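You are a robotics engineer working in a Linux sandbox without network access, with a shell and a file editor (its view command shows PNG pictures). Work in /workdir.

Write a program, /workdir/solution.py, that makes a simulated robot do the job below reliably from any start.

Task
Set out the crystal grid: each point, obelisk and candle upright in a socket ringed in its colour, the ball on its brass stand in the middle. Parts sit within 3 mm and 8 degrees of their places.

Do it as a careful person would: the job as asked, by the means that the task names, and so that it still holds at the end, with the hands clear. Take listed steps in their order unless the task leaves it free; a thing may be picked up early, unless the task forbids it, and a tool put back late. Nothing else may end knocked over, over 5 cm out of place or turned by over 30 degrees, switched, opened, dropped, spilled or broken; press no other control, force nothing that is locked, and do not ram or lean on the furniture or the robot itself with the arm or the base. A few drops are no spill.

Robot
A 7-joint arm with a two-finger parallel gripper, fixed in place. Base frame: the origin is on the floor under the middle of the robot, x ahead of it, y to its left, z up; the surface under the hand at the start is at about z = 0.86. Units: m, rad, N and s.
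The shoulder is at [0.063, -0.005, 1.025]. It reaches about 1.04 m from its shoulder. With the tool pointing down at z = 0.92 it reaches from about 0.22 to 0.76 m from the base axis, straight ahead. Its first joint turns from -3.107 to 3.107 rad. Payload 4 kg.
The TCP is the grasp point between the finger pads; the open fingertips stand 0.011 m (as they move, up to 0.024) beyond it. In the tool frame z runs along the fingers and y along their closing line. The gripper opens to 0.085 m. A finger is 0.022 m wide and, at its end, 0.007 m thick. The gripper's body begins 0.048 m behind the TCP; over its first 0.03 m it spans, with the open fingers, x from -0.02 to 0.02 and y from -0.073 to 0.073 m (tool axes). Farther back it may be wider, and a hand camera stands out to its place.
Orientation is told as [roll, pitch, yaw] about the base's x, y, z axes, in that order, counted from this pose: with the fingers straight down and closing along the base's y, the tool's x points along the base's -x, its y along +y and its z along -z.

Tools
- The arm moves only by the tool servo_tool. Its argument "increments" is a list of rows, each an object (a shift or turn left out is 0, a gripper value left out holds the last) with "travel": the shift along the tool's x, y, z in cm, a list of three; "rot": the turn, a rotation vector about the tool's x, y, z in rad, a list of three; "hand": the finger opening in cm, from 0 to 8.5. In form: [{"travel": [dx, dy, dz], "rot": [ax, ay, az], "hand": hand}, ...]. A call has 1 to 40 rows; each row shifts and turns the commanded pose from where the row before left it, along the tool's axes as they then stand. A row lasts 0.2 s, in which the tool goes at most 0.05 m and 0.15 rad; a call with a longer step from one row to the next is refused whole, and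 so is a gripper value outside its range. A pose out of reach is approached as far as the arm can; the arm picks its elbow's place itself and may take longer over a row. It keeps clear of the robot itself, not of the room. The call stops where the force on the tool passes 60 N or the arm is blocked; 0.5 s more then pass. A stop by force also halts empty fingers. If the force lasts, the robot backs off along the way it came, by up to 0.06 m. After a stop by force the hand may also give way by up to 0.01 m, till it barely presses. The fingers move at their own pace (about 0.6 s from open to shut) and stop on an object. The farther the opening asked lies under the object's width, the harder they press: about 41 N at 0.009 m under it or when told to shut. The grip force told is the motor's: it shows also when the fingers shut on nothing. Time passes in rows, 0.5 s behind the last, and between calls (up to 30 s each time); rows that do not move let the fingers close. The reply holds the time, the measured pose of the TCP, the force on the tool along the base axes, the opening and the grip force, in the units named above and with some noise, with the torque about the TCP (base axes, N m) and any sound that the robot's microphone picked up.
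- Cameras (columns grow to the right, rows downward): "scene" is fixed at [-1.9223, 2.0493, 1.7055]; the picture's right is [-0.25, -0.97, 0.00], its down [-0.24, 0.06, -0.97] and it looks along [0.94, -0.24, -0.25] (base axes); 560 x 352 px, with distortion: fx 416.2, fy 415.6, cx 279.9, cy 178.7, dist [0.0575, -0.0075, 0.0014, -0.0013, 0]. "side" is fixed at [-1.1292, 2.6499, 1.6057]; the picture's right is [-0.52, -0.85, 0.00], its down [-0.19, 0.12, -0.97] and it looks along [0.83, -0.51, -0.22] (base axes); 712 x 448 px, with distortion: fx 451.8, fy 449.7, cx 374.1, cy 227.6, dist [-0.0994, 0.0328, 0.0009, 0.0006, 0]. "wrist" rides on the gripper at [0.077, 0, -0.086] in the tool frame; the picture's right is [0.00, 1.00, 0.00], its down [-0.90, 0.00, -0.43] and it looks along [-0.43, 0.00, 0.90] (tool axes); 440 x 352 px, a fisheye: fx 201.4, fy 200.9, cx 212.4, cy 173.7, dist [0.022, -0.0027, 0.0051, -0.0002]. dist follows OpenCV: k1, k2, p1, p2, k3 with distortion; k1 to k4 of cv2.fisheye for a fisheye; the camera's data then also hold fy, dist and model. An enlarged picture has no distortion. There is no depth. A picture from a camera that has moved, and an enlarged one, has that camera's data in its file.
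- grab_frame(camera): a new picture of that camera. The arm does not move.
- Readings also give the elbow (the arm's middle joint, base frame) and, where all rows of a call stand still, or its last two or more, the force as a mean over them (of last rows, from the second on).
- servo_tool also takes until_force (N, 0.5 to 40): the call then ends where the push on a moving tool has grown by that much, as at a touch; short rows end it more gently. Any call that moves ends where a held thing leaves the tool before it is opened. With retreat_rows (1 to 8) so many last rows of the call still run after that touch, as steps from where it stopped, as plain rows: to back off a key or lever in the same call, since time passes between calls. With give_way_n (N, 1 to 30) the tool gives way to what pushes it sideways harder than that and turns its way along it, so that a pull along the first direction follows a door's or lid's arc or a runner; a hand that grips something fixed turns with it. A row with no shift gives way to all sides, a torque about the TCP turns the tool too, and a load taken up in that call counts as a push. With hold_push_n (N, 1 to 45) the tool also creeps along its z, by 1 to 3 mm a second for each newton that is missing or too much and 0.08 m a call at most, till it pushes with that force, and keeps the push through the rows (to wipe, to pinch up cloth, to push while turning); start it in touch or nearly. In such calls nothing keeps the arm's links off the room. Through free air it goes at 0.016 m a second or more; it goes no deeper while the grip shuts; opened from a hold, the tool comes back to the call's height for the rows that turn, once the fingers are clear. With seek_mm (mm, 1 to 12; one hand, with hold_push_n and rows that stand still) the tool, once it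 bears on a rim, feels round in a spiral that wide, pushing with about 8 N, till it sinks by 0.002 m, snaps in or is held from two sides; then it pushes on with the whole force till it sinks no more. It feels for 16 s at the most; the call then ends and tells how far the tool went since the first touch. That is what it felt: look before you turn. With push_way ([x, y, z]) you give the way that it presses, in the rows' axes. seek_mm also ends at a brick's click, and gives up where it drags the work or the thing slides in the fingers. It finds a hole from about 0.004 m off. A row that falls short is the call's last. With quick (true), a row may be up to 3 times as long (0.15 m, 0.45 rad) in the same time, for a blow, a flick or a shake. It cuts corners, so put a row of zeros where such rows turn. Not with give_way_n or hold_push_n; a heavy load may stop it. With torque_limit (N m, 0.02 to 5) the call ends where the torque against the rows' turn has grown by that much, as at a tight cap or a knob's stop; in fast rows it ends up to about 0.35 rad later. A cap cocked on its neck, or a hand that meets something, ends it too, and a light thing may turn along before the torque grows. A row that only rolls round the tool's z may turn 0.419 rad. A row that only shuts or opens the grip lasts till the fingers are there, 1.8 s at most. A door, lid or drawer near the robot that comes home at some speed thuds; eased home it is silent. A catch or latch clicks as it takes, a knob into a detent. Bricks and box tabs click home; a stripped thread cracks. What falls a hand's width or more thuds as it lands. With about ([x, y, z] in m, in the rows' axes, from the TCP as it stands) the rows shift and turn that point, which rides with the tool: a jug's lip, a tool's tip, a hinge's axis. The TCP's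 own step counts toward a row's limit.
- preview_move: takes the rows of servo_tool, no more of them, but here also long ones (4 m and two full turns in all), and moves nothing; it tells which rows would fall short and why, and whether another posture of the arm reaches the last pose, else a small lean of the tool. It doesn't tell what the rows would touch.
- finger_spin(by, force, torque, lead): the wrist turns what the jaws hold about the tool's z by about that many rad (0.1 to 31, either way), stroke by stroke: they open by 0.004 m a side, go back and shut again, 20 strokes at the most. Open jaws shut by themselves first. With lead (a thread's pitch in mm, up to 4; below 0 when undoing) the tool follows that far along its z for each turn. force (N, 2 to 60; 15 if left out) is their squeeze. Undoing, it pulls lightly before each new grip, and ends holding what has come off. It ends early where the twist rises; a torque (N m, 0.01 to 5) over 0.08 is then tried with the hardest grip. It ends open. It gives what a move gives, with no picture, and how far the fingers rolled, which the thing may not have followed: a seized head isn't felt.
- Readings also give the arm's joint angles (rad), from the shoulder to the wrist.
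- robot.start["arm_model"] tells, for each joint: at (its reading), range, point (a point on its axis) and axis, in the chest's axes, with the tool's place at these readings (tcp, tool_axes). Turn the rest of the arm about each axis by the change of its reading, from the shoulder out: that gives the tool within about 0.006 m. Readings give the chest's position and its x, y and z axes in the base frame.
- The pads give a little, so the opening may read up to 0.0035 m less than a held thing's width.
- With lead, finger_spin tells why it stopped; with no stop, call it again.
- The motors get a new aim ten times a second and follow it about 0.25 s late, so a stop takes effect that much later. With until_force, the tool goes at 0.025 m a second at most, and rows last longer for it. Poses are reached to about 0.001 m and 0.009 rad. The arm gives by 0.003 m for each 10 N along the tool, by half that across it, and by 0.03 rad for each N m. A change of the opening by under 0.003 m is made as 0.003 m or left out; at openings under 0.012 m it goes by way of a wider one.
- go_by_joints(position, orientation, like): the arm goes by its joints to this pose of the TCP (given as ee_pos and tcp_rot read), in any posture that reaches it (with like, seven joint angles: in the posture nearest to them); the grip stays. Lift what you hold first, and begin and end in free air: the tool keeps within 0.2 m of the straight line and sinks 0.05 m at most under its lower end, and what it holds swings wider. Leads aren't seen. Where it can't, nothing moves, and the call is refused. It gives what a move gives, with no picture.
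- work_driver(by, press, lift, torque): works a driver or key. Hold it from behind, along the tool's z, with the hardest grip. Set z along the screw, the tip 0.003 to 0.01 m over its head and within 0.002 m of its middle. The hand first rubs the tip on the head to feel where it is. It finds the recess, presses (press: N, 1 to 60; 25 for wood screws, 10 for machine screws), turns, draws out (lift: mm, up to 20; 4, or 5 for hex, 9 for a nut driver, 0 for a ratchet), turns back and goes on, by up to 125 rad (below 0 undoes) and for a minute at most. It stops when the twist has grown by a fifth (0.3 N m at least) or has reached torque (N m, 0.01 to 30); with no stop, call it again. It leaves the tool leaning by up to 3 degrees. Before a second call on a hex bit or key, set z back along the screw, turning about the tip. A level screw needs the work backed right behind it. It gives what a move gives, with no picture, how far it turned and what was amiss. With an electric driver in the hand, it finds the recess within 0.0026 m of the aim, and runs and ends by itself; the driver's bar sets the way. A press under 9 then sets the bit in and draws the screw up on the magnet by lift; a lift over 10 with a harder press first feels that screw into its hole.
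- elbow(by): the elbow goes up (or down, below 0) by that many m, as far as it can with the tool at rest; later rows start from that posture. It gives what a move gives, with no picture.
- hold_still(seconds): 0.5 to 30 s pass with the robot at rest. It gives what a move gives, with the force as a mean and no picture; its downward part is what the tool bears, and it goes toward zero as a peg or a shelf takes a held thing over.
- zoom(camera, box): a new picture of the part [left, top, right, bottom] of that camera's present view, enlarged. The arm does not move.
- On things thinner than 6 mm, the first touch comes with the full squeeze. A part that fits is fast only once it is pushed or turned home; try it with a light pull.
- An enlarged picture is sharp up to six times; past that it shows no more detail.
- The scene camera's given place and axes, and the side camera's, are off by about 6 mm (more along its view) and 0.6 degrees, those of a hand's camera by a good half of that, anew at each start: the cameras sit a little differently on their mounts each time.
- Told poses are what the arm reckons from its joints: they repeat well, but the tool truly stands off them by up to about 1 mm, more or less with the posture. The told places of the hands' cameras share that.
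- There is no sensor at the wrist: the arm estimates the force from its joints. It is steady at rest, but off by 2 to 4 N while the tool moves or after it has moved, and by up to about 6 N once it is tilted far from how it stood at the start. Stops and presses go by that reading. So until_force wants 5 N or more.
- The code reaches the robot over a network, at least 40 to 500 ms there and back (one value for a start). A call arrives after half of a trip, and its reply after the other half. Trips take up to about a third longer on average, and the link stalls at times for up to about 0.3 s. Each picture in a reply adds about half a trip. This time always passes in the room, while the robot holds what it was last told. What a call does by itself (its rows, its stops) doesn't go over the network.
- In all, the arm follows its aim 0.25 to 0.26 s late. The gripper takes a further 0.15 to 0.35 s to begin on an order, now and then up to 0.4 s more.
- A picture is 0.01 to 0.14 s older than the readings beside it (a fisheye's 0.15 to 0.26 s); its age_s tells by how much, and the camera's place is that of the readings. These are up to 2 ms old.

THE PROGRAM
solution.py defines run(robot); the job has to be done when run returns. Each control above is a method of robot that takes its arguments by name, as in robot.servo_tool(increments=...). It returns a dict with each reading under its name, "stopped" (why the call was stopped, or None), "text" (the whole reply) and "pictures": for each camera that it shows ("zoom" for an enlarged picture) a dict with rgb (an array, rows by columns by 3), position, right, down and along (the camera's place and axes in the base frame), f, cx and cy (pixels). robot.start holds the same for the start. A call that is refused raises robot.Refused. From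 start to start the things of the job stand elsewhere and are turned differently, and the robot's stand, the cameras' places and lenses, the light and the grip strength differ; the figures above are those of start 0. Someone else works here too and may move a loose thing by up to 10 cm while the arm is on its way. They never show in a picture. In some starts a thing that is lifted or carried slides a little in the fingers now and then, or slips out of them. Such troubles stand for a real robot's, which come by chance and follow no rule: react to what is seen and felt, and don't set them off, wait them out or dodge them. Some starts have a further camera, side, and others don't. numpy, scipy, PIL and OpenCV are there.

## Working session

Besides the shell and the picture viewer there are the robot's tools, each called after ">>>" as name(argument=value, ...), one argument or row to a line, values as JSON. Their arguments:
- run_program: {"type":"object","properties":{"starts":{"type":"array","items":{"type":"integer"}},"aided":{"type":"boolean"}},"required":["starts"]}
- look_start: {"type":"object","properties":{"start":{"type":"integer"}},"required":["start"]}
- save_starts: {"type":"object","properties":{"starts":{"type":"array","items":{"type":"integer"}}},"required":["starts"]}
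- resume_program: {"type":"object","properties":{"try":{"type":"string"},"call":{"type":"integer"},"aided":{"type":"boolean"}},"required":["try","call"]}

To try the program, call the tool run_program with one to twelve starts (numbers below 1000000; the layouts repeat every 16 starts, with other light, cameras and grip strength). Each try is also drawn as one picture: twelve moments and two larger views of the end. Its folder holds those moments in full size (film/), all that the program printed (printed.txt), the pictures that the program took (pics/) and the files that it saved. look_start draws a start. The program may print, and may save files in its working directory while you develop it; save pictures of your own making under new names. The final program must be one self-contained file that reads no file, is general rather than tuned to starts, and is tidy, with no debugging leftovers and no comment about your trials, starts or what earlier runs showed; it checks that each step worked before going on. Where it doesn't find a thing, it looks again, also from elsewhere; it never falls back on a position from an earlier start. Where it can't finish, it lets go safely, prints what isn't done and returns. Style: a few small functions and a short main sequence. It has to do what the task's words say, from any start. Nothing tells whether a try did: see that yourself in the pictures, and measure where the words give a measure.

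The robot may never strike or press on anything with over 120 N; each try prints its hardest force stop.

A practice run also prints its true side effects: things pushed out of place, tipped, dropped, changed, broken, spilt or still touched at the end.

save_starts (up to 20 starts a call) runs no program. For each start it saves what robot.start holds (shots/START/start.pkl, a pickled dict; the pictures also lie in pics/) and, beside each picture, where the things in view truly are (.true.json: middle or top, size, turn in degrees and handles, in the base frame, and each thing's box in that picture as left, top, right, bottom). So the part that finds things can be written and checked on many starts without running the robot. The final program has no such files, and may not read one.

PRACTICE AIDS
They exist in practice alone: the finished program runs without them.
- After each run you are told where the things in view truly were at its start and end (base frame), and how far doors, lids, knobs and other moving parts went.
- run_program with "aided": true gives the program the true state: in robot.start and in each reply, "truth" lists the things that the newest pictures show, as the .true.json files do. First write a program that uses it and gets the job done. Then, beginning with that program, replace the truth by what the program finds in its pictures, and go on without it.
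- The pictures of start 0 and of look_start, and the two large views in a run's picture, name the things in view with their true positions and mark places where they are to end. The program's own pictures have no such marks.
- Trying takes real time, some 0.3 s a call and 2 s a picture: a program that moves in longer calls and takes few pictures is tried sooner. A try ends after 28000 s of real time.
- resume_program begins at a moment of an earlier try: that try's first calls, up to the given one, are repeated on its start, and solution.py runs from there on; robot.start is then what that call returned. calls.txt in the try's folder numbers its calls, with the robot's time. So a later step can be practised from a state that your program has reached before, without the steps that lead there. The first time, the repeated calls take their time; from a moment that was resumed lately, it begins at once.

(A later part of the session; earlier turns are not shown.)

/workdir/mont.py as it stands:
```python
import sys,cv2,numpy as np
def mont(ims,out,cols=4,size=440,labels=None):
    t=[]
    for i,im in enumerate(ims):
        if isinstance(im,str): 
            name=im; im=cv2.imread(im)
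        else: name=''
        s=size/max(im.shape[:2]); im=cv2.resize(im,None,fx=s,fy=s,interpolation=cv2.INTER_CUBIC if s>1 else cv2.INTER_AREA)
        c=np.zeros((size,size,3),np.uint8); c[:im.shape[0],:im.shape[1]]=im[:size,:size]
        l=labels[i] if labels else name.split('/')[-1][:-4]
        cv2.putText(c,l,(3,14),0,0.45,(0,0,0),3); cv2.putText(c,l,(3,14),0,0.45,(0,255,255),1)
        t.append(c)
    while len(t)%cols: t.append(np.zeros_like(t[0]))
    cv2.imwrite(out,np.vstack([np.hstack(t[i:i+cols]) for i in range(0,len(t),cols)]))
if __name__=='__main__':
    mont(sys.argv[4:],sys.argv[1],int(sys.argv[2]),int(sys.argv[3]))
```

```bash
cd /workdir && head -14 runs/003_start0/printed.txt; cat runs/003_start0/calls.txt | head -20
```

```text
[0.40514617 0.236      1.01508601] [0.4059, 0.2356, 1.015] [-0.002, 0.302, -0.003] [0.475, 0.483, -0.028, 1.368, -0.129, 1.557, 2.656] None ["joints allow a turn about the tool's z of"]
[0.39964256 0.24901727 1.01508601] [0.4001, 0.2489, 1.0153] [0.0, 0.298, 0.798] [0.358, 0.574, -0.531, 1.297, 0.262, 1.642, 3.06] None ["joints allow a turn about the tool's z of"]
[0.38647014 0.25413843 1.01508601] [0.3853, 0.2539, 1.0138] [-0.007, 0.295, 1.588] [0.141, 1.028, -1.705, 1.442, 1.023, 2.047, 3.056] None ["joints allow a turn about the tool's z of"]
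[0.37361913 0.24825707 1.01508601] [0.3853, 0.254, 1.0139] [-0.009, 0.295, 1.588] [0.141, 1.026, -1.705, 1.442, 1.023, 2.047, 3.056] None ["joints allow a turn about the tool's z of"]
[0.36886952 0.23675453 1.01508601] [0.3839, 0.2543, 1.0139] [-0.007, 0.295, 1.597] [0.141, 1.026, -1.707, 1.445, 1.023, 2.047, 3.06] None ["joints allow a turn about the tool's z of"]
[0.38647014 0.25413843 1.01508601] [0.403, 0.2378, 1.0142] [0.002, 0.295, 0.103] [-0.103, 0.845, -1.347, 1.34, 0.56, 1.707, 2.079] None ["joints allow a turn about the tool's z of"]
[0.45 0.1  1.05] [0.2536, 0.1625, 1.0471] [0.012, 0.0, -1.0] [-1.098, 0.278, -2.042, 1.951, 0.258, 1.316, 1.117] None ["joints allow a turn about the tool's z of"]
[0.4 0.2 1. ] [0.3493, 0.2202, 0.9977] [0.007, 0.01, -2.047] [-0.152, 0.335, -1.042, 1.801, 0.318, 1.173, 0.106] None ["joints allow a turn about the tool's z of"]
[0.4 0.2 1. ] [0.3493, 0.2202, 0.9978] [0.007, 0.01, -2.047] [-0.152, 0.335, -1.042, 1.801, 0.318, 1.173, 0.106] None ["joints allow a turn about the tool's z of"]
[0.4 0.2 1. ] [0.3493, 0.2202, 0.9978] [0.007, 0.01, -2.047] [-0.152, 0.335, -1.042, 1.801, 0.318, 1.175, 0.106] None ["joints allow a turn about the tool's z of"]
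[0.4 0.2 1. ] [0.3496, 0.2202, 0.998] [0.007, -0.002, -0.476] [-0.305, 0.606, -1.492, 1.792, 0.625, 1.337, 1.337] None ["joints allow a turn about the tool's z of"]
[0.44 0.   1.03] [0.1536, 0.1642, 1.0261] [0.005, 0.002, -1.496] [-1.082, 0.365, -2.402, 2.129, 0.257, 1.293, 0.222] None ["joints allow a turn about the tool's z of"]
[ 0.4  -0.04  0.97] [0.1106, 0.2017, 0.9665] [0.01, -0.298, -1.5] [0.328, 0.604, -1.618, 2.068, 0.501, 1.45, -0.548] None ["joints allow a turn about the tool's z of"]
Traceback (most recent call last):
1 2.2 s servo_tool
2 2.2 s zoom
3 2.3 s zoom
4 4.8 s servo_tool
5 4.8 s zoom
6 4.9 s zoom
7 7.5 s servo_tool
8 7.5 s zoom
9 7.6 s zoom
10 8.4 s servo_tool
11 8.5 s zoom
12 8.6 s zoom
13 9.4 s servo_tool
14 9.5 s zoom
15 9.6 s zoom
16 12.9 s servo_tool
17 13.0 s zoom
18 13.1 s zoom
19 16.1 s servo_tool
20 19.3 s servo_tool
```

```bash
cd /workdir && cat > util.py <<'E'
import numpy as np, cv2, json
def load(path):
    path=path[:-4] if path.endswith('.png') else path
    c=json.load(open(path+'.json'))
    c={k:(np.array(v) if isinstance(v,list) else v) for k,v in c.items()}
    c['rgb']=cv2.imread(path+'.png')[...,::-1].copy()
    return c
def proj(c,P):
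    d=(np.atleast_2d(P)-c['position'])@np.array([c['right'],c['down'],c['along']]).T
    K=np.array([[c['f'],0,c['cx']],[0,c.get('fy',c['f']),c['cy']],[0,0,1]])
    if c.get('model')=='fisheye': return cv2.fisheye.projectPoints(d[None],np.zeros(3),np.zeros(3),K,c['dist'])[0][0]
    return cv2.projectPoints(d,np.zeros(3),np.zeros(3),K,c.get('dist'))[0][:,0]
def ortho(c,ctr,yaw,half,res):
    n=int(2*half/res); g=(np.arange(n)-n/2)*res
    X,Y=np.meshgrid(g,-g)
    cs,sn=np.cos(yaw),np.sin(yaw)
    P=np.stack([ctr[0]+cs*X-sn*Y,ctr[1]+sn*X+cs*Y,np.full_like(X,ctr[2])],-1)
    uv=proj(c,P.reshape(-1,3)).reshape(n,n,2).astype(np.float32)
    return cv2.remap(c['rgb'],uv[...,0],uv[...,1],cv2.INTER_CUBIC)
E
ls runs/003_start0/pics/*.png | tr '\n' ' '; python3 -c "
from util import *
c=load('runs/003_start0/pics/002_zoom'); print({k:v for k,v in c.items() if k!='rgb'})
im=ortho(c,[0.387,0.236,0.88],np.radians(-48),0.14,0.00025)
for i in range(0,1120,80):
    im[i,::4]=0; im[::4,i]=0
cv2.imwrite('v/m.png',im[...,::-1])
"
```

```text
runs/003_start0/pics/000_scene.png runs/003_start0/pics/000_side.png runs/003_start0/pics/000_wrist.png runs/003_start0/pics/002_zoom.png runs/003_start0/pics/003_zoom.png runs/003_start0/pics/005_zoom.png runs/003_start0/pics/006_zoom.png runs/003_start0/pics/009_zoom.png runs/003_start0/pics/010_zoom.png runs/003_start0/pics/012_zoom.png runs/003_start0/pics/013_zoom.png runs/003_start0/pics/015_zoom.png runs/003_start0/pics/016_zoom.png runs/003_start0/pics/019_zoom.png runs/003_start0/pics/020_zoom.png runs/003_start0/pics/024_side.png runs/003_start0/pics/025_zoom.png runs/003_start0/pics/027_side.png runs/003_start0/pics/028_zoom.png runs/003_start0/pics/030_side.png runs/003_start0/pics/031_zoom.png runs/003_start0/pics/034_side.png runs/003_start0/pics/035_zoom.png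 runs/003_start0/pics/039_wrist.png {'position': array([0.358 , 0.2371, 1.1198]), 'right': array([ 3.3e-03,  1.0e+00, -1.0e-04]), 'down': array([ 0.9901, -0.0032,  0.1405]), 'along': array([ 1.405e-01, -7.000e-04, -9.901e-01]), 'f': 385.4, 'cx': 212.8, 'cy': 269.3, 'age_s': 0.219}
```

View /workdir/v/m.png

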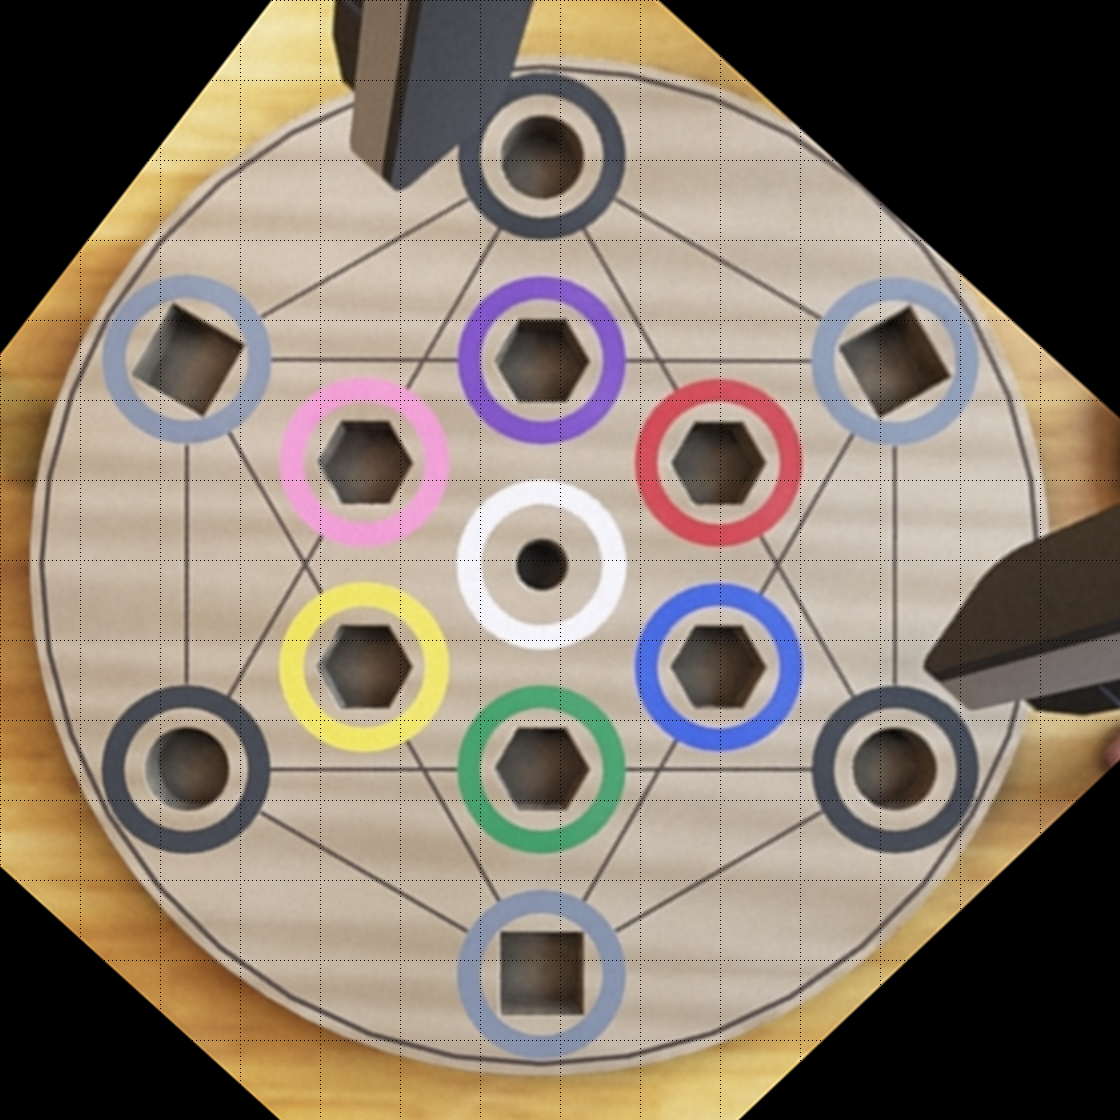

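```bash
cd /workdir && cat > exp1.py <<'E'
import numpy as np, pickle, cv2
from scipy.spatial.transform import Rotation as Rot
R0=np.diag([-1.,1,-1])
def pose(r):
    return np.array(r['ee_pos']), Rot.from_euler('xyz',r['tcp_rot']).as_matrix()@R0
def proj(c,P):
    d=(np.atleast_2d(P)-c['position'])@np.array([c['right'],c['down'],c['along']]).T
    K=np.array([[c['f'],0,c['cx']],[0,c.get('fy',c['f']),c['cy']],[0,0,1]])
    if c.get('model')=='fisheye': return cv2.fisheye.projectPoints(d[None],np.zeros(3),np.zeros(3),K,c['dist'])[0][0]
    return cv2.projectPoints(d,np.zeros(3),np.zeros(3),K,c.get('dist'))[0][:,0]
class A:
    def __init__(s,robot):
        s.r=robot; s.last=robot.start; s.p,s.R=pose(robot.start)
    def rep(s,tag=''):
        L=s.last; p,R=pose(L)
        print(tag,L['time_s'],'err',np.round((p-s.p)*1000,1),np.round(Rot.from_matrix(R@s.R.T).as_rotvec()*1000,0),L['joint angles'],L['stopped'],L['wrist_force'],L['opening'])
    def go(s,p,R,hand=None,rest=0,**k):
        p=np.array(p,float)
        rv=Rot.from_matrix(s.R.T@R).as_rotvec()
        n=int(max(1,np.ceil(np.linalg.norm(p-s.p)/0.04),np.ceil(np.linalg.norm(rv)/0.14)))
        rows=[];Rc=s.R
        for i in range(n):
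            row={'travel':list(Rc.T@(p-s.p)/n*100),'rot':list(rv/n)}
            if hand is not None: row['hand']=hand
            rows.append(row); Rc=Rc@Rot.from_rotvec(rv/n).as_matrix()
        s.last=s.r.servo_tool(increments=rows+[{}]*rest,**k)
        s.p,s.R=p,R
        s.rep(str(np.round(p,4)))
def RR(yaw,pitch=0): return Rot.from_euler('z',yaw).as_matrix()@Rot.from_euler('y',pitch).as_matrix()@R0
def run(robot):
    a=A(robot); out=[]
    def snap(box=None,cam='wrist'):
        r=robot.grab_frame(camera=cam) if box is None else robot.zoom(camera=cam,box=box)
        out.append(r); return r
    def at(P,h,cam='wrist'):
        c=snap(cam=cam)['pictures'][cam]
        for p in P:
            u,v=proj(c,p)[0]
            try: snap([int(u-h),int(v-h),int(u+h),int(v+h)],cam)
            except robot.Refused as e: print(e)
    a.last=robot.go_by_joints(position=[0.42,0.2,1.12],orientation=[0,0,-1.0],like=[0.5,0.3,0,1.4,0,1.4,1.6])
    print(a.last['text'])
    a.p,a.R=np.array([0.42,0.2,1.12]),RR(-1.0); a.rep()
    for h in (8.5,3.6,2.0):
        a.go([0.4,0.2,1.0],RR(-0.55,0),hand=h,rest=4)
        at([[0.4,0.2,1.05]],16,'side')
    snap()
    a.go([0.4,0.2,1.0],RR(-2.12,0),hand=8.5)
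    at([[0.4,0.2,1.08]],22,'side')
    R=RR(-2.12)
    for i in range(3):
        a.last=robot.hold_still(seconds=0.5); a.rep('still')
    for d in ([.3,0,0],[.3,0,0],[.3,0,0],[-.3,0,0],[-.3,0,0],[-.3,0,0],[0,.3,0],[0,.3,0],[0,.3,0],[0,-.3,0],[0,-.3,0],[0,-.3,0],[0,0,-5],[0,0,-5],[0,0,-5],[0,0,-5],[0,0,20]):
        a.go(a.p+np.array(d)/1000,R)
        a.last=robot.hold_still(seconds=0.5); a.rep('   still')
    a.go([0.44,0.0,1.03],RR(-1,0))
    a.go([0.52,0.17,0.965],RR(-0.9,-0.7))
    at([[0.633,0.065,0.876],[0.597,0.009,0.891],[0.689,-0.023,0.883],[0.563,0.069,0.89],[0.545,-0.115,0.878],[0.462,0.078,0.89]],24)
    at([[0.633,0.065,0.876],[0.526, 0.414, 0.883]],8,'side')
    a.go([0.45,0.2,1.03],RR(-0.9,0))
    pickle.dump(out,open('out.pkl','wb'))
E
cp exp1.py solution.py
```

```text
(no output)
```

>>> run_program(
  starts=[0],
  aided=true,
)

```text
start 0: the program ran to its end; ended at 55 s after 64 calls; force stops 0; side effects: none; picture: runs/004_start0/film.png
truly, at the start (base frame, m): amethyst point middle [0.365, 0.489, 0.89], turned -30.0 degrees; rose quartz point middle [0.462, 0.078, 0.89], turned 34.0 degrees; citrine point middle [0.315, 0.393, 0.89], turned -89.0 degrees; aventurine point middle [0.563, 0.069, 0.89], turned 96.0 degrees; sodalite point middle [0.334, 0.526, 0.89], turned 66.0 degrees; jasper point middle [0.416, 0.047, 0.89], turned 62.0 degrees; agate obelisk middle [0.689, -0.023, 0.883], turned -155.0 degrees; spell candle middle [0.192, 0.422, 0.891], turned 50.0 degrees; agate obelisk middle [0.526, 0.414, 0.883], turned -141.0 degrees; spell candle middle [0.555, 0.286, 0.891], turned -49.0 degrees; agate obelisk middle [0.129, 0.374, 0.883], turned 49.0 degrees; spell candle middle [0.597, 0.009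, 0.891], turned 58.0 degrees; ball stand middle [0.633, 0.065, 0.876], turned -59.0 degrees; crystal ball middle [0.545, -0.115, 0.878], turned 126.0 degrees; grid board middle [0.387, 0.236, 0.87], turned -48.0 degrees; stand block middle [0.541, 0.126, 0.867], turned -48.0 degrees
truly, at the end (base frame, m): amethyst point middle [0.365, 0.489, 0.89], turned -30.0 degrees; rose quartz point middle [0.462, 0.078, 0.89], turned 34.0 degrees; citrine point middle [0.315, 0.393, 0.89], turned -89.0 degrees; aventurine point middle [0.563, 0.069, 0.89], turned 96.0 degrees; sodalite point middle [0.334, 0.526, 0.89], turned 66.0 degrees; jasper point middle [0.416, 0.047, 0.89], turned 62.0 degrees; agate obelisk middle [0.689, -0.023, 0.883], turned -155.0 degrees; spell candle middle [0.192, 0.422, 0.891], turned 50.0 degrees; agate obelisk middle [0.526, 0.414, 0.883], turned -141.0 degrees; spell candle middle [0.555, 0.286, 0.891], turned -49.0 degrees; agate obelisk middle [0.129, 0.374, 0.883], turned 49.0 degrees; spell candle middle [0.597, 0.009, 0.891], turned 58.0 degrees; ball stand middle [0.633, 0.065, 0.876], turned -59.0 degrees; crystal ball middle [0.545, -0.115, 0.878], turned 126.0 degrees; grid board middle [0.387, 0.236, 0.87], turned -48.0 degrees; stand block middle [0.541, 0.126, 0.867], turned -48.0 degrees
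-2.  1.  1.] [0.621, 0.253, 0.115, 1.719, -0.03, 1.173, 0.524] None [0.5, 0.3, -1.1] 0.0851
   still 35.2 err [ 0.3  0.5 -0.2] [-2.  1.  1.] [0.621, 0.253, 0.115, 1.719, -0.03, 1.173, 0.524] None [0.4, 0.2, -1.1] 0.0851
[0.4    0.2003 1.    ] 36.0 err [ 0.1 -0.2 -0.2] [-2.  1. -1.] [0.621, 0.251, 0.117, 1.721, -0.03, 1.171, 0.525] None [-0.3, -2.1, -0.9] 0.0851
   still 37.0 err [ 0.1 -0.1 -0.2] [-2.  1.  1.] [0.621, 0.251, 0.117, 1.721, -0.03, 1.171, 0.525] None [-0.3, -2.0, -0.9] 0.0851
[0.4 0.2 1. ] 37.8 err [ 0.1  0.2 -0.2] [-2.  1.  1.] [0.621, 0.251, 0.117, 1.721, -0.03, 1.171, 0.525] None [-0.3, -2.1, -0.9] 0.0851
   still 38.9 err [ 0.1  0.2 -0.2] [-2.  1.  1.] [0.621, 0.251, 0.117, 1.721, -0.03, 1.171, 0.525] None [-0.3, -2.0, -0.9] 0.0851
[0.4   0.2   0.995] 39.7 err [0.4 0.2 0.7] [-2.  1.  1.] [0.62, 0.257, 0.115, 1.73, -0.031, 1.159, 0.525] None [-1.2, -0.4, -1.5] 0.0851
   still 40.7 err [ 0.1  0.4 -0.4] [-2.  1.  1.] [0.62, 0.257, 0.115, 1.731, -0.031, 1.155, 0.525] None [1.1, -0.3, -0.4] 0.0851
[0.4  0.2  0.99] 41.5 err [-0.2  0.  -0.5] [-3.  2.  1.] [0.62, 0.262, 0.115, 1.742, -0.031, 1.141, 0.527] None [-0.4, -0.3, 0.6] 0.0851
   still 42.5 err [-0.2  0.  -0.2] [-2.  1.  1.] [0.62, 0.26, 0.115, 1.744, -0.031, 1.141, 0.527] None [-0.4, -0.7, 0.6] 0.0851
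[0.4   0.2   0.985] 43.3 err [0.1 0.1 0.1] [-2.  1.  1.] [0.618, 0.267, 0.113, 1.752, -0.031, 1.126, 0.527] None [0.7, -1.2, -0.5] 0.0851
   still 44.4 err [0.  0.1 0.2] [-2.  1.  1.] [0.618, 0.267, 0.113, 1.752, -0.031, 1.126, 0.527] None [0.7, -1.2, -0.5] 0.0851
[0.4  0.2  0.98] 45.1 err [ 0.3  0.1 -0.4] [-3.  2.  1.] [0.618, 0.274, 0.112, 1.763, -0.033, 1.11, 0.527] None [0.1, -0.5, 0.2] 0.0851
   still 46.2 err [ 0.4  0.1 -0.1] [-2.  1.  1.] [0.618, 0.272, 0.112, 1.763, -0.033, 1.11, 0.527] None [0.0, -0.5, 0.2] 0.0851
[0.4 0.2 1. ] 46.9 err [-0.1  0.  -0.1] [-2.  1. -1.] [0.616, 0.251, 0.112, 1.723, -0.028, 1.171, 0.524] None [-0.5, -0.6, 0.1] 0.0851
   still 48.0 err [-0.3 -0.1  0. ] [-2.  1.  1.] [0.616, 0.251, 0.112, 1.723, -0.028, 1.171, 0.524] None [-0.2, -0.8, 0.5] 0.0851
[0.44 0.   1.03] 50.4 err [ 0.2 -0.4  0.2] [ 4. -0. -2.] [0.087, 0.194, 0.115, 1.695, -0.026, 1.255, 2.175] None [-2.1, 0.2, -1.2] 0.0851
[0.52  0.17  0.965] 52.1 err [ 0.   0.6 -0.6] [-2. -1. -1.] [0.932, 0.539, 0.246, 1.672, 0.661, 1.087, 1.162] None [-0.7, -0.5, -0.8] 0.0851
[0.45 0.2  1.03] 54.8 err [-0.2  0.1  0. ] [-0. -3. -1.] [0.503, 0.325, 0.042, 1.517, -0.012, 1.299, 1.782] None [0.5, 0.1, -1.1] 0.0851
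```

```bash
cd /workdir && head -42 runs/004_start0/printed.txt | cut -c1-150 | sed 's/\[0.62.*\] None//' ; python3 mont.py v/m.png 4 440 $(ls runs/004_start0/pics/*.png | grep -v 000_ | grep -v side)
```

```text
time_s: 3.5
ee_pos: [0.4199, 0.1998, 1.1201]
tcp_rot: [0.0, 0.0, -0.995]
wrist_force: [-1.5, -0.5, 0.4]
ft_torque: [0.0, -0.27, -0.11]
opening: 0.0851
grip_force: 0.0
joint angles: [0.494, 0.234, -0.014, 1.351, 0.003, 1.557, 1.639]
elbow: [0.148, 0.0411, 1.4339]
chest position: [-0.0001, -0.0001, 1.0247]
chest axes: [[1.0, 0.0, 0.0], [0.0, 1.0, 0.0], [0.0, 0.0, 1.0]]
 3.5 err [-0.1 -0.2  0.1] [0. 0. 5.] [0.494, 0.234, -0.014, 1.351, 0.003, 1.557, 1.639] None [-1.5, -0.5, 0.4] 0.0851
[0.4 0.2 1. ] 5.7 err [-0.7 -0.3  0. ] [-3.  2.  0.] [0.447, 0.257, -0.105, 1.716, 0.03, 1.173, 2.032] None [-1.3, 0.0, 0.9] 0.0851
[0.4 0.2 1. ] 8.0 err [-0.8 -0.3  0. ] [-3.  2.  0.] [0.447, 0.257, -0.105, 1.716, 0.03, 1.173, 2.032] None [-1.3, -0.1, 0.9] 0.0355
[0.4 0.2 1. ] 10.2 err [-0.8 -0.3  0. ] [-3.  2.  0.] [0.447, 0.257, -0.105, 1.716, 0.03, 1.173, 2.032] None [-1.3, -0.1, 0.9] 0.0196
[0.4 0.2 1. ] 13.7 err [ 0.2  0.2 -0.2] [-2.  1. -4.]  [-0.1, 0.2, -2.6] 0.0851
still 14.9 err [ 0.2  0.2 -0.3] [-2.  1.  1.]  [0.0, 0.2, -2.5] 0.0851
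still 16.0 err [ 0.2  0.2 -0.3] [-2.  1.  1.]  [0.0, 0.2, -2.6] 0.0851
still 17.0 err [ 0.2  0.2 -0.3] [-2.  1.  1.]  [0.0, 0.3, -2.6] 0.0851
[0.4003 0.2    1.    ] 17.8 err [-0.1  0.2 -0.3] [-2.  1.  1.]  [0.0, 0.2, -2.6] 0.0851
   still 18.8 err [-0.1  0.2 -0.3] [-2.  1.  1.]  [0.0, 0.2, -2.6] 0.0851
[0.4006 0.2    1.    ] 19.6 err [-0.4  0.1 -0.3] [-2.  1.  1.]  [-0.1, 0.2, -2.5] 0.0851
   still 20.6 err [-0.4  0.2 -0.3] [-2.  1.  1.]  [0.0, 0.2, -2.6] 0.0851
[0.4009 0.2    1.    ] 21.4 err [ 0.3 -0.4 -0.2] [-2.  1. -1.]  [-0.6, 0.6, -2.0] 0.0851
   still 22.5 err [ 0.2 -0.3 -0.2] [-2.  1.  1.]  [-0.6, 0.6, -2.0] 0.0851
[0.4006 0.2    1.    ] 23.2 err [ 0.5 -0.3 -0.2] [-2.  1.  1.]  [-0.7, 0.6, -2.0] 0.0851
   still 24.3 err [ 0.5 -0.3 -0.2] [-2.  1.  1.]  [-0.7, 0.7, -2.0] 0.0851
[0.4003 0.2    1.    ] 25.0 err [-0.1  0.3 -0.1] [-2.  1.  1.]  [-0.4, 0.6, -0.2] 0.0851
   still 26.1 err [-0.   0.2 -0.1] [-2.  1. -1.]  [-0.5, 0.5, -0.2] 0.0851
[0.4 0.2 1. ] 26.9 err [ 0.3  0.2 -0.1] [-2.  1.  1.]  [-0.4, 0.6, -0.2] 0.0851
   still 27.9 err [ 0.3  0.2 -0.1] [-2.  1.  1.]  [-0.4, 0.6, -0.2] 0.0851
[0.4    0.2003 1.    ] 28.7 err [ 0.3 -0.1 -0.1] [-2.  1.  1.]  [-0.4, 0.5, -0.2] 0.0851
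   still 29.7 err [ 0.3 -0.1 -0.1] [-2.  1.  1.]  [-0.4, 0.5, -0.2] 0.0851
[0.4    0.2006 1.    ] 30.5 err [ 0.3 -0.4 -0.1] [-2.  1.  1.]  [-0.4, 0.5, -0.2] 0.0851
   still 31.6 err [ 0.3 -0.4 -0.1] [-2.  1.  1.]  [-0.4, 0.5, -0.2] 0.0851
[0.4    0.2009 1.    ] 32.3 err [ 0.3  0.3 -0.2] [-2.  1.  1.]  [0.5, 0.3, -1.1] 0.0851
   still 33.4 err [ 0.3  0.2 -0.2] [-2.  1.  1.]  [0.5, 0.2, -1.1] 0.0851
[0.4    0.2006 1.    ] 34.2 err [ 0.3  0.5 -0.2] [-2.  1.  1.]  [0.5, 0.3, -1.1] 0.0851
   still 35.2 err [ 0.3  0.5 -0.2] [-2.  1.  1.]  [0.4, 0.2, -1.1] 0.0851
[0.4    0.2003 1.    ] 36.0 err [ 0.1 -0.2 -0.2] [-2.  1. -1.]  [-0.3, -2.1, -0.9] 0.0851
   still 37.0 err [ 0.1 -0.1 -0.2] [-2.  1.  1.]  [-0.3, -2.0, -0.9] 0.0851
[0.4 0.2 1. ] 37.8 err [ 0.1  0.2 -0.2] [-2.  1.  1.]  [-0.3, -2.1, -0.9] 0.0851
```

View /workdir/v/m.png

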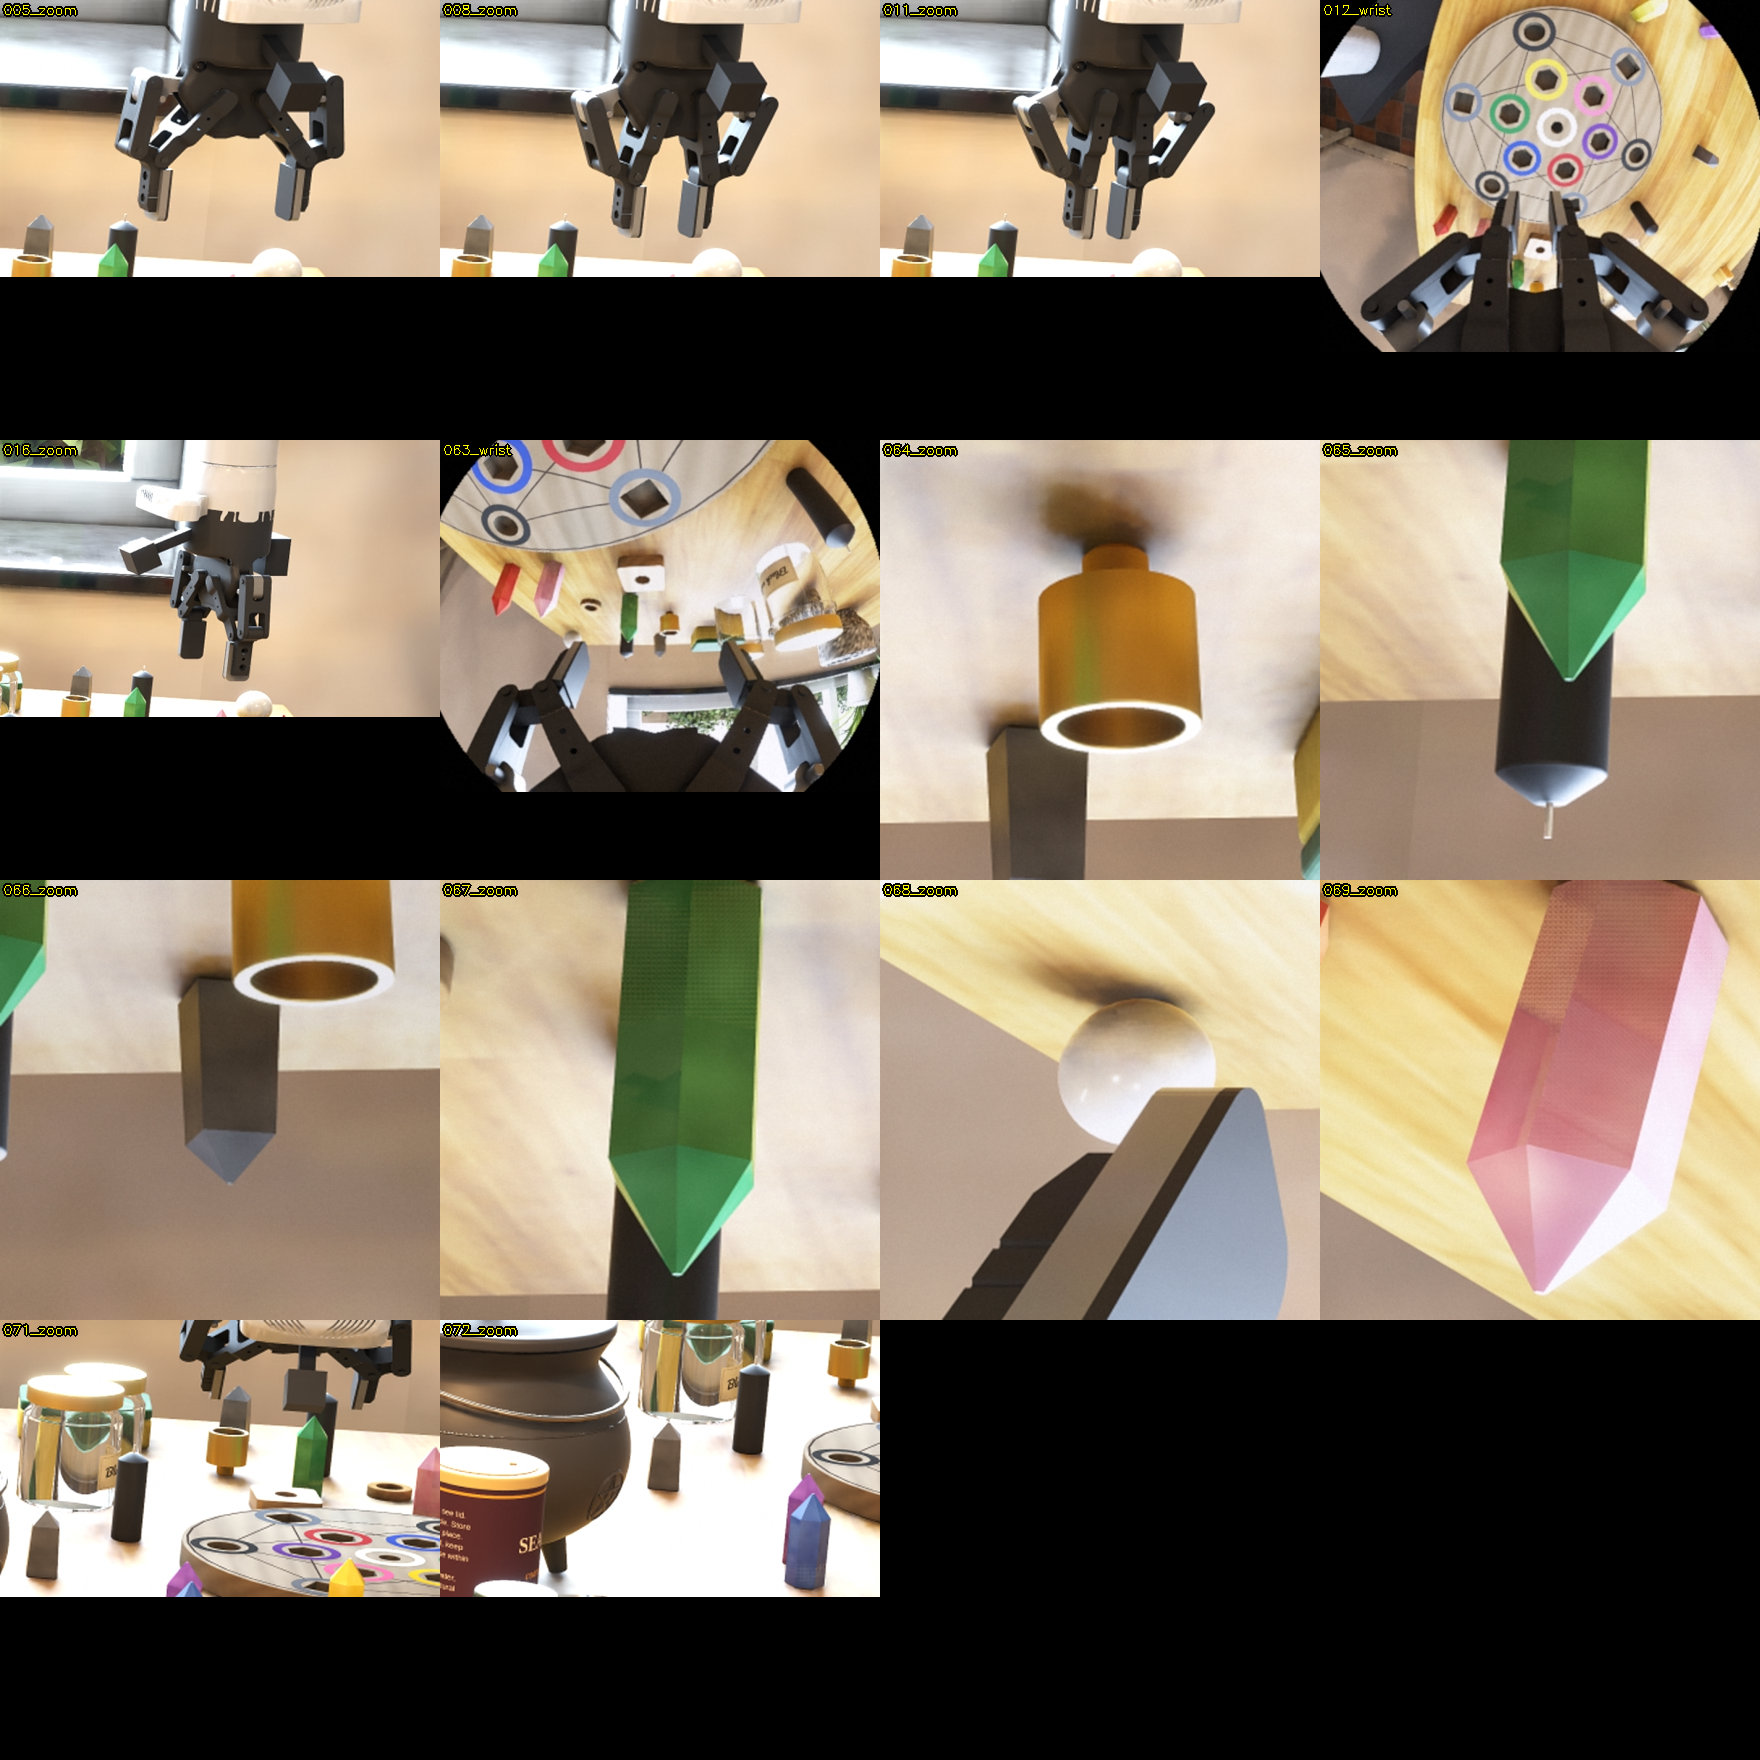

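```bash
cd /workdir && cat > collect.py <<'E'
import numpy as np, pickle, cv2
from scipy.spatial.transform import Rotation as Rot
DOWN=np.diag([-1.,1,-1])
def rz(a): return Rot.from_euler('z',a).as_matrix()
def ry(a): return Rot.from_euler('y',a).as_matrix()
def wrap(a): return (a+np.pi)%(2*np.pi)-np.pi
def tool(head,tilt=0.):
    "camera side points along head, and is raised by tilt"
    return rz(head+np.pi)@ry(tilt)@DOWN
def proj(c,P):
    d=(np.atleast_2d(P)-c['position'])@np.array([c['right'],c['down'],c['along']]).T
    K=np.array([[c['f'],0,c['cx']],[0,c.get('fy',c['f']),c['cy']],[0,0,1]])
    if c.get('model')=='fisheye': return cv2.fisheye.projectPoints(d[None],np.zeros(3),np.zeros(3),K,c['dist'])[0][0]
    return cv2.projectPoints(d,np.zeros(3),np.zeros(3),K,c.get('dist'))[0][:,0]
S=np.array([0.06,0,1.025]); U,F,H=0.4208,0.3143,0.3095
def posture(p,R):
    w=p-H*R[:,2]-S; d=np.linalg.norm(w)
    q1=np.arctan2(w[1],w[0]); dd=min(d,U+F-1e-4)
    q4=np.arccos((dd*dd-U*U-F*F)/(2*U*F))
    q2=np.arctan2(np.hypot(w[0],w[1]),w[2])-np.arctan2(F*np.sin(q4),U+F*np.cos(q4))
    a,b,c=Rot.from_matrix((rz(q1)@ry(q2+q4)).T@R@rz(np.pi)).as_euler('ZYZ')
    if abs(a)>np.pi/2: a,b,c=wrap(a+np.pi),-b,wrap(c+np.pi)
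    return np.array([q1,q2,0,q4,-a,b,-c]),d
def turn_of(q): return rz(q[0])@ry(q[1]+q[3])@rz(-q[4])@ry(q[5])@rz(np.pi-q[6])
class Arm:
    def __init__(s,robot):
        s.r=robot; s.take(robot.start); s.p,s.R=s.mp,s.mR
    def take(s,r):
        s.last=r; s.mp=np.array(r['ee_pos']); s.mR=Rot.from_euler('xyz',r['tcp_rot']).as_matrix()@DOWN
    def joints(s,p,R):
        s.take(s.r.go_by_joints(position=list(p),orientation=list(Rot.from_matrix(R@DOWN).as_euler('xyz')),like=list(posture(p,R)[0])))
        s.p,s.R=p,R
    def run(s,poses,hand=None):
        rows=[]
        for p,R in poses:
            row={'travel':list(s.R.T@(p-s.p)*100),'rot':list(Rot.from_matrix(s.R.T@R).as_rotvec())}
            if hand is not None: row['hand']=hand
            rows.append(row); s.p,s.R=p,R
        for i in range(0,len(rows),40): s.take(s.r.servo_tool(increments=rows[i:i+40]))
        e=np.linalg.norm(s.mp-s.p); a=Rot.from_matrix(s.mR.T@s.R).magnitude()
        if e>0.003 or a>0.03:
            print('OFF',e,a,s.p,s.last['joint angles'],s.last['stopped']); s.p,s.R=s.mp,s.mR
    def go(s,p,R,hand=None):
        p=np.array(p,float)
        q0,q1=posture(s.p,s.R)[0],posture(p,R)[0]
        n=1
        while True:
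            ps=[(s.p+(p-s.p)*t,turn_of(q0+(q1-q0)*t)) for t in np.linspace(0,1,n+1)]
            if np.linalg.norm(p-s.p)/n<0.04 and max(Rot.from_matrix(a[1].T@b[1]).magnitude() for a,b in zip(ps,ps[1:]))<0.14: break
            n+=1
        s.run(ps[1:]+[ps[-1]]*2,hand)
def run(robot):
    a=Arm(robot); out=[]; truth={}
    def snap(tag,box=None):
        r=robot.grab_frame(camera='wrist') if box is None else robot.zoom(camera='wrist',box=[int(b) for b in box])
        for t in r['truth']: truth[t['name'],tuple(t['centre'])]=t
        out.append(dict(tag=tag,pic=list(r['pictures'].values())[0],truth=r['truth'],p=a.mp,R=a.mR,opening=a.last['opening'],box=box)); return out[-1]['pic']
    az=np.arctan2(a.p[1],a.p[0]-0.06)
    def polar(r,az,z): return np.array([0.06+r*np.cos(az),r*np.sin(az),z])
    a.joints(polar(0.45,az,1.13),tool(az,0.1))
    c0=snap('first'); snap('firstzoom',[72,0,352,220])
    K=dict(c0); K.update(position=np.array([0.077,0,-0.086]),right=np.array([0,1.,0]),down=np.array([-.903,0,-.429]),along=np.array([-.429,0,.903]))
    def at(tag,P,h):
        u,v=proj(K,(np.array(P)-a.mp)@a.mR)[0]
        snap(tag,[max(0,u-h),max(0,v-h),min(440,u+h),min(352,v+h)])
    B=[t for t in truth.values() if t['name']=='grid board']
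    if not B:
        for d in (-0.4,0.4):
            a.go(polar(0.45,az+d,1.13),tool(az+d,0.1)); snap('first')
        B=[t for t in truth.values() if t['name']=='grid board']
    B=np.array(B[0]['centre'])+[0,0,0.01]
    az=np.arctan2(B[1],B[0]-0.06)
    for r,tilt,ds in ((0.38,0.0,np.linspace(-0.9,0.9,7)),(0.58,0.15,np.linspace(0.75,-0.75,7))):
        for d in ds:
            a.go(polar(r,az+d,1.10),tool(az+d,tilt))
            snap('survey',[102,0,322,215])
    for w,tilt,h in ((0,0.3,0.12),(-1.2,0,0.14),(-2.4,-0.2,0.17),(1.2,0,0.10),(2.4,-0.2,0.12)):
        R=tool(az+w,tilt); 
        cam=np.array([0.077,0,-0.086]); ray=R@np.array([-0.2,0,0.98])
        p=B+ray*(h+0.086)/ray[2]-R@cam
        a.go(p,R); at('board',B,75)
    things=[t for t in truth.values() if t['name'].split()[-1] in ('point','obelisk','candle','stand','ball')]
    things.sort(key=lambda t:np.arctan2(t['centre'][1],t['centre'][0]))
    rng=np.random.default_rng(int(abs(B[0])*1e4))
    for t in things:
        P=np.array(t['centre']); az=np.arctan2(P[1],P[0]-0.06)
        for k in range(200):
            tilt=0.01*k*(k>20)*0.5; R=tool(az+rng.uniform(-1.3,1.3)*(1 if k<20 else 0.4),tilt)
            p=np.array([P[0],P[1],0.90])-0.10*R[:,2]; p[2]=max(p[2],1.0)
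            if posture(p,R)[1]<0.71: break
        a.go(p,R,hand=4.5); at('close:'+t['name'],P,32)
    a.go(polar(0.45,az,1.1),tool(az))
    pickle.dump(dict(shots=out,truth=list(truth.values())),open('out.pkl','wb'))
E
cp collect.py solution.py
```

```text
(no output)
```

>>> run_program(
  starts=[2,6,7],
  aided=true,
)

```text
start 2: the program ran to its end; ended at 96 s after 70 calls; force stops 0; side effects: none; picture: runs/005_start2/film.png
truly, at the start (base frame, m): amethyst point middle [0.362, 0.63, 0.89], turned -136.0 degrees; rose quartz point middle [0.495, 0.091, 0.89], turned 158.0 degrees; citrine point middle [0.456, 0.484, 0.89], turned -133.0 degrees; aventurine point middle [0.456, -0.033, 0.89], turned -33.0 degrees; sodalite point middle [0.551, 0.52, 0.89], turned -21.0 degrees; jasper point middle [0.563, 0.047, 0.89], turned -83.0 degrees; agate obelisk middle [0.532, -0.061, 0.883], turned 79.0 degrees; spell candle middle [0.506, 0.459, 0.891], turned 56.0 degrees; agate obelisk middle [0.555, 0.461, 0.883], turned 82.0 degrees; spell candle middle [0.572, -0.133, 0.891], turned -173.0 degrees; agate obelisk middle [0.626, 0.625, 0.883], turned 50.0 degrees; spell candle middle [0.466, -0.088, 0.891], turned -126.0 degrees; ball stand middle [0.622, -0.032, 0.876], turned -54.0 degrees; crystal ball middle [0.441, 0.074, 0.878], turned 59.0 degrees; grid board middle [0.522, 0.278, 0.87], turned -82.0 degrees
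truly, at the end (base frame, m): amethyst point middle [0.362, 0.63, 0.89], turned -136.0 degrees; rose quartz point middle [0.495, 0.091, 0.89], turned 158.0 degrees; citrine point middle [0.456, 0.484, 0.89], turned -133.0 degrees; aventurine point middle [0.456, -0.033, 0.89], turned -33.0 degrees; sodalite point middle [0.551, 0.52, 0.89], turned -21.0 degrees; jasper point middle [0.563, 0.047, 0.89], turned -83.0 degrees; agate obelisk middle [0.532, -0.061, 0.883], turned 79.0 degrees; spell candle middle [0.506, 0.459, 0.891], turned 56.0 degrees; agate obelisk middle [0.555, 0.461, 0.883], turned 82.0 degrees; spell candle middle [0.572, -0.133, 0.891], turned -173.0 degrees; agate obelisk middle [0.626, 0.625, 0.883], turned 50.0 degrees; spell candle middle [0.466, -0.088, 0.891], turned -126.0 degrees; ball stand middle [0.622, -0.032, 0.876], turned -54.0 degrees; crystal ball middle [0.441, 0.074, 0.878], turned 59.0 degrees; grid board middle [0.522, 0.278, 0.87], turned -82.0 degrees
truly, parts that move: cauldron handle turns from 0 (shut) to 207 (open) degrees: -0 at the start, -0 to -0 on the way, -0 at the end

start 6: the program crashed; ended at 14 s after 7 calls; force stops 0; side effects: none; picture: runs/005_start6/film.png
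truly, at the start (base frame, m): amethyst point middle [0.642, 0.325, 0.89], turned -153.0 degrees; rose quartz point middle [0.676, -0.225, 0.89], turned 50.0 degrees; citrine point middle [0.764, 0.183, 0.89], turned 180.0 degrees; aventurine point middle [0.702, -0.3, 0.89], turned -48.0 degrees; sodalite point middle [0.458, 0.291, 0.89], turned -177.0 degrees; jasper point middle [0.528, -0.296, 0.89], turned 88.0 degrees; agate obelisk middle [0.628, -0.297, 0.883], turned -21.0 degrees; spell candle middle [0.782, 0.236, 0.891], turned -103.0 degrees; agate obelisk middle [0.593, 0.352, 0.883], turned 39.0 degrees; spell candle middle [0.487, -0.216, 0.891], turned -109.0 degrees; agate obelisk middle [0.436, 0.392, 0.883], turned 70.0 degrees; spell candle middle [0.588, -0.235, 0.891], turned 139.0 degrees; ball stand middle [0.65, -0.148, 0.876], turned 44.0 degrees; crystal ball middle [0.532, -0.095, 0.878], turned -51.0 degrees; cork ring middle [0.576, -0.16, 0.864], turned -84.0 degrees
truly, at the end (base frame, m): amethyst point middle [0.642, 0.325, 0.89], turned -153.0 degrees; rose quartz point middle [0.676, -0.225, 0.89], turned 50.0 degrees; citrine point middle [0.764, 0.183, 0.89], turned 180.0 degrees; aventurine point middle [0.702, -0.3, 0.89], turned -48.0 degrees; sodalite point middle [0.458, 0.291, 0.89], turned -177.0 degrees; jasper point middle [0.528, -0.296, 0.89], turned 88.0 degrees; agate obelisk middle [0.628, -0.297, 0.883], turned -21.0 degrees; spell candle middle [0.782, 0.236, 0.891], turned -103.0 degrees; agate obelisk middle [0.593, 0.352, 0.883], turned 39.0 degrees; spell candle middle [0.487, -0.216, 0.891], turned -109.0 degrees; agate obelisk middle [0.436, 0.392, 0.883], turned 70.0 degrees; spell candle middle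 [0.588, -0.235, 0.891], turned 139.0 degrees; ball stand middle [0.65, -0.148, 0.876], turned 44.0 degrees; crystal ball middle [0.532, -0.095, 0.878], turned -51.0 degrees; cork ring middle [0.576, -0.16, 0.864], turned -84.0 degrees; stand block middle [0.648, -0.083, 0.867], turned -84.0 degrees
Traceback (most recent call last):
  File "solution.py", line 71, in run
    B=np.array(B[0]['centre'])+[0,0,0.01]
               ~^^^
IndexError: list index out of range

start 7: the program ran to its end; ended at 97 s after 70 calls; force stops 0; side effects: none; picture: runs/005_start7/film.png
truly, at the start (base frame, m): amethyst point middle [0.617, 0.347, 0.89], turned 87.0 degrees; rose quartz point middle [0.511, -0.048, 0.89], turned 96.0 degrees; citrine point middle [0.633, 0.415, 0.89], turned 166.0 degrees; aventurine point middle [0.634, -0.324, 0.89], turned -89.0 degrees; sodalite point middle [0.577, 0.452, 0.89], turned -8.0 degrees; jasper point middle [0.539, -0.252, 0.89], turned -71.0 degrees; agate obelisk middle [0.441, -0.096, 0.883], turned -93.0 degrees; spell candle middle [0.696, 0.332, 0.891], turned -63.0 degrees; agate obelisk middle [0.551, 0.383, 0.883], turned -176.0 degrees; spell candle middle [0.675, -0.091, 0.891], turned 165.0 degrees; agate obelisk middle [0.762, 0.279, 0.883], turned -56.0 degrees; spell candle middle [0.58, -0.166, 0.891], turned 47.0 degrees; ball stand middle [0.556, -0.072, 0.874], turned -82.0 degrees; crystal ball middle [0.632, -0.225, 0.878], turned 53.0 degrees; grid board middle [0.592, 0.109, 0.87], turned -93.0 degrees
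truly, at the end (base frame, m): amethyst point middle [0.617, 0.347, 0.89], turned 87.0 degrees; rose quartz point middle [0.511, -0.048, 0.89], turned 96.0 degrees; citrine point middle [0.633, 0.415, 0.89], turned 166.0 degrees; aventurine point middle [0.634, -0.324, 0.89], turned -89.0 degrees; sodalite point middle [0.577, 0.452, 0.89], turned -8.0 degrees; jasper point middle [0.539, -0.252, 0.89], turned -71.0 degrees; agate obelisk middle [0.441, -0.096, 0.883], turned -93.0 degrees; spell candle middle [0.696, 0.332, 0.891], turned -63.0 degrees; agate obelisk middle [0.551, 0.383, 0.883], turned -176.0 degrees; spell candle middle [0.675, -0.091, 0.891], turned 165.0 degrees; agate obelisk middle [0.762, 0.279, 0.883], turned -56.0 degrees; spell candle middle [0.58, -0.166, 0.891], turned 47.0 degrees; ball stand middle [0.556, -0.072, 0.874], turned -82.0 degrees; crystal ball middle [0.632, -0.225, 0.878], turned 53.0 degrees; grid board middle [0.592, 0.109, 0.87], turned -93.0 degrees
truly, parts that move: cauldron handle turns from 0 (shut) to 207 (open) degrees: -0 at the start, -0 to -0 on the way, -0 at the end
```

```bash
cd /workdir; ls runs; cat runs/00[5-7]*/printed.txt
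```

```text
002_start0
003_start0
004_start0
005_start2
005_start6
005_start7
Traceback (most recent call last):
  File "solution.py", line 71, in run
    B=np.array(B[0]['centre'])+[0,0,0.01]
               ~^^^
IndexError: list index out of range
```

```bash
cd /workdir && python3 -c "
import pickle
from mont import mont
d=pickle.load(open('runs/005_start7/out.pkl','rb'))['shots']
s=d[:21]
mont([x['pic']['rgb'][...,::-1] for x in s],'v/m.png',6,300,[x['tag']+str(x['pic']['f']) for x in s])
s=d[21:]+pickle.load(open('runs/005_start2/out.pkl','rb'))['shots'][21:]
mont([x['pic']['rgb'][...,::-1] for x in s],'v/m2.png',7,250,[x['tag'] for x in s])
"
```

```text
(no output)
```

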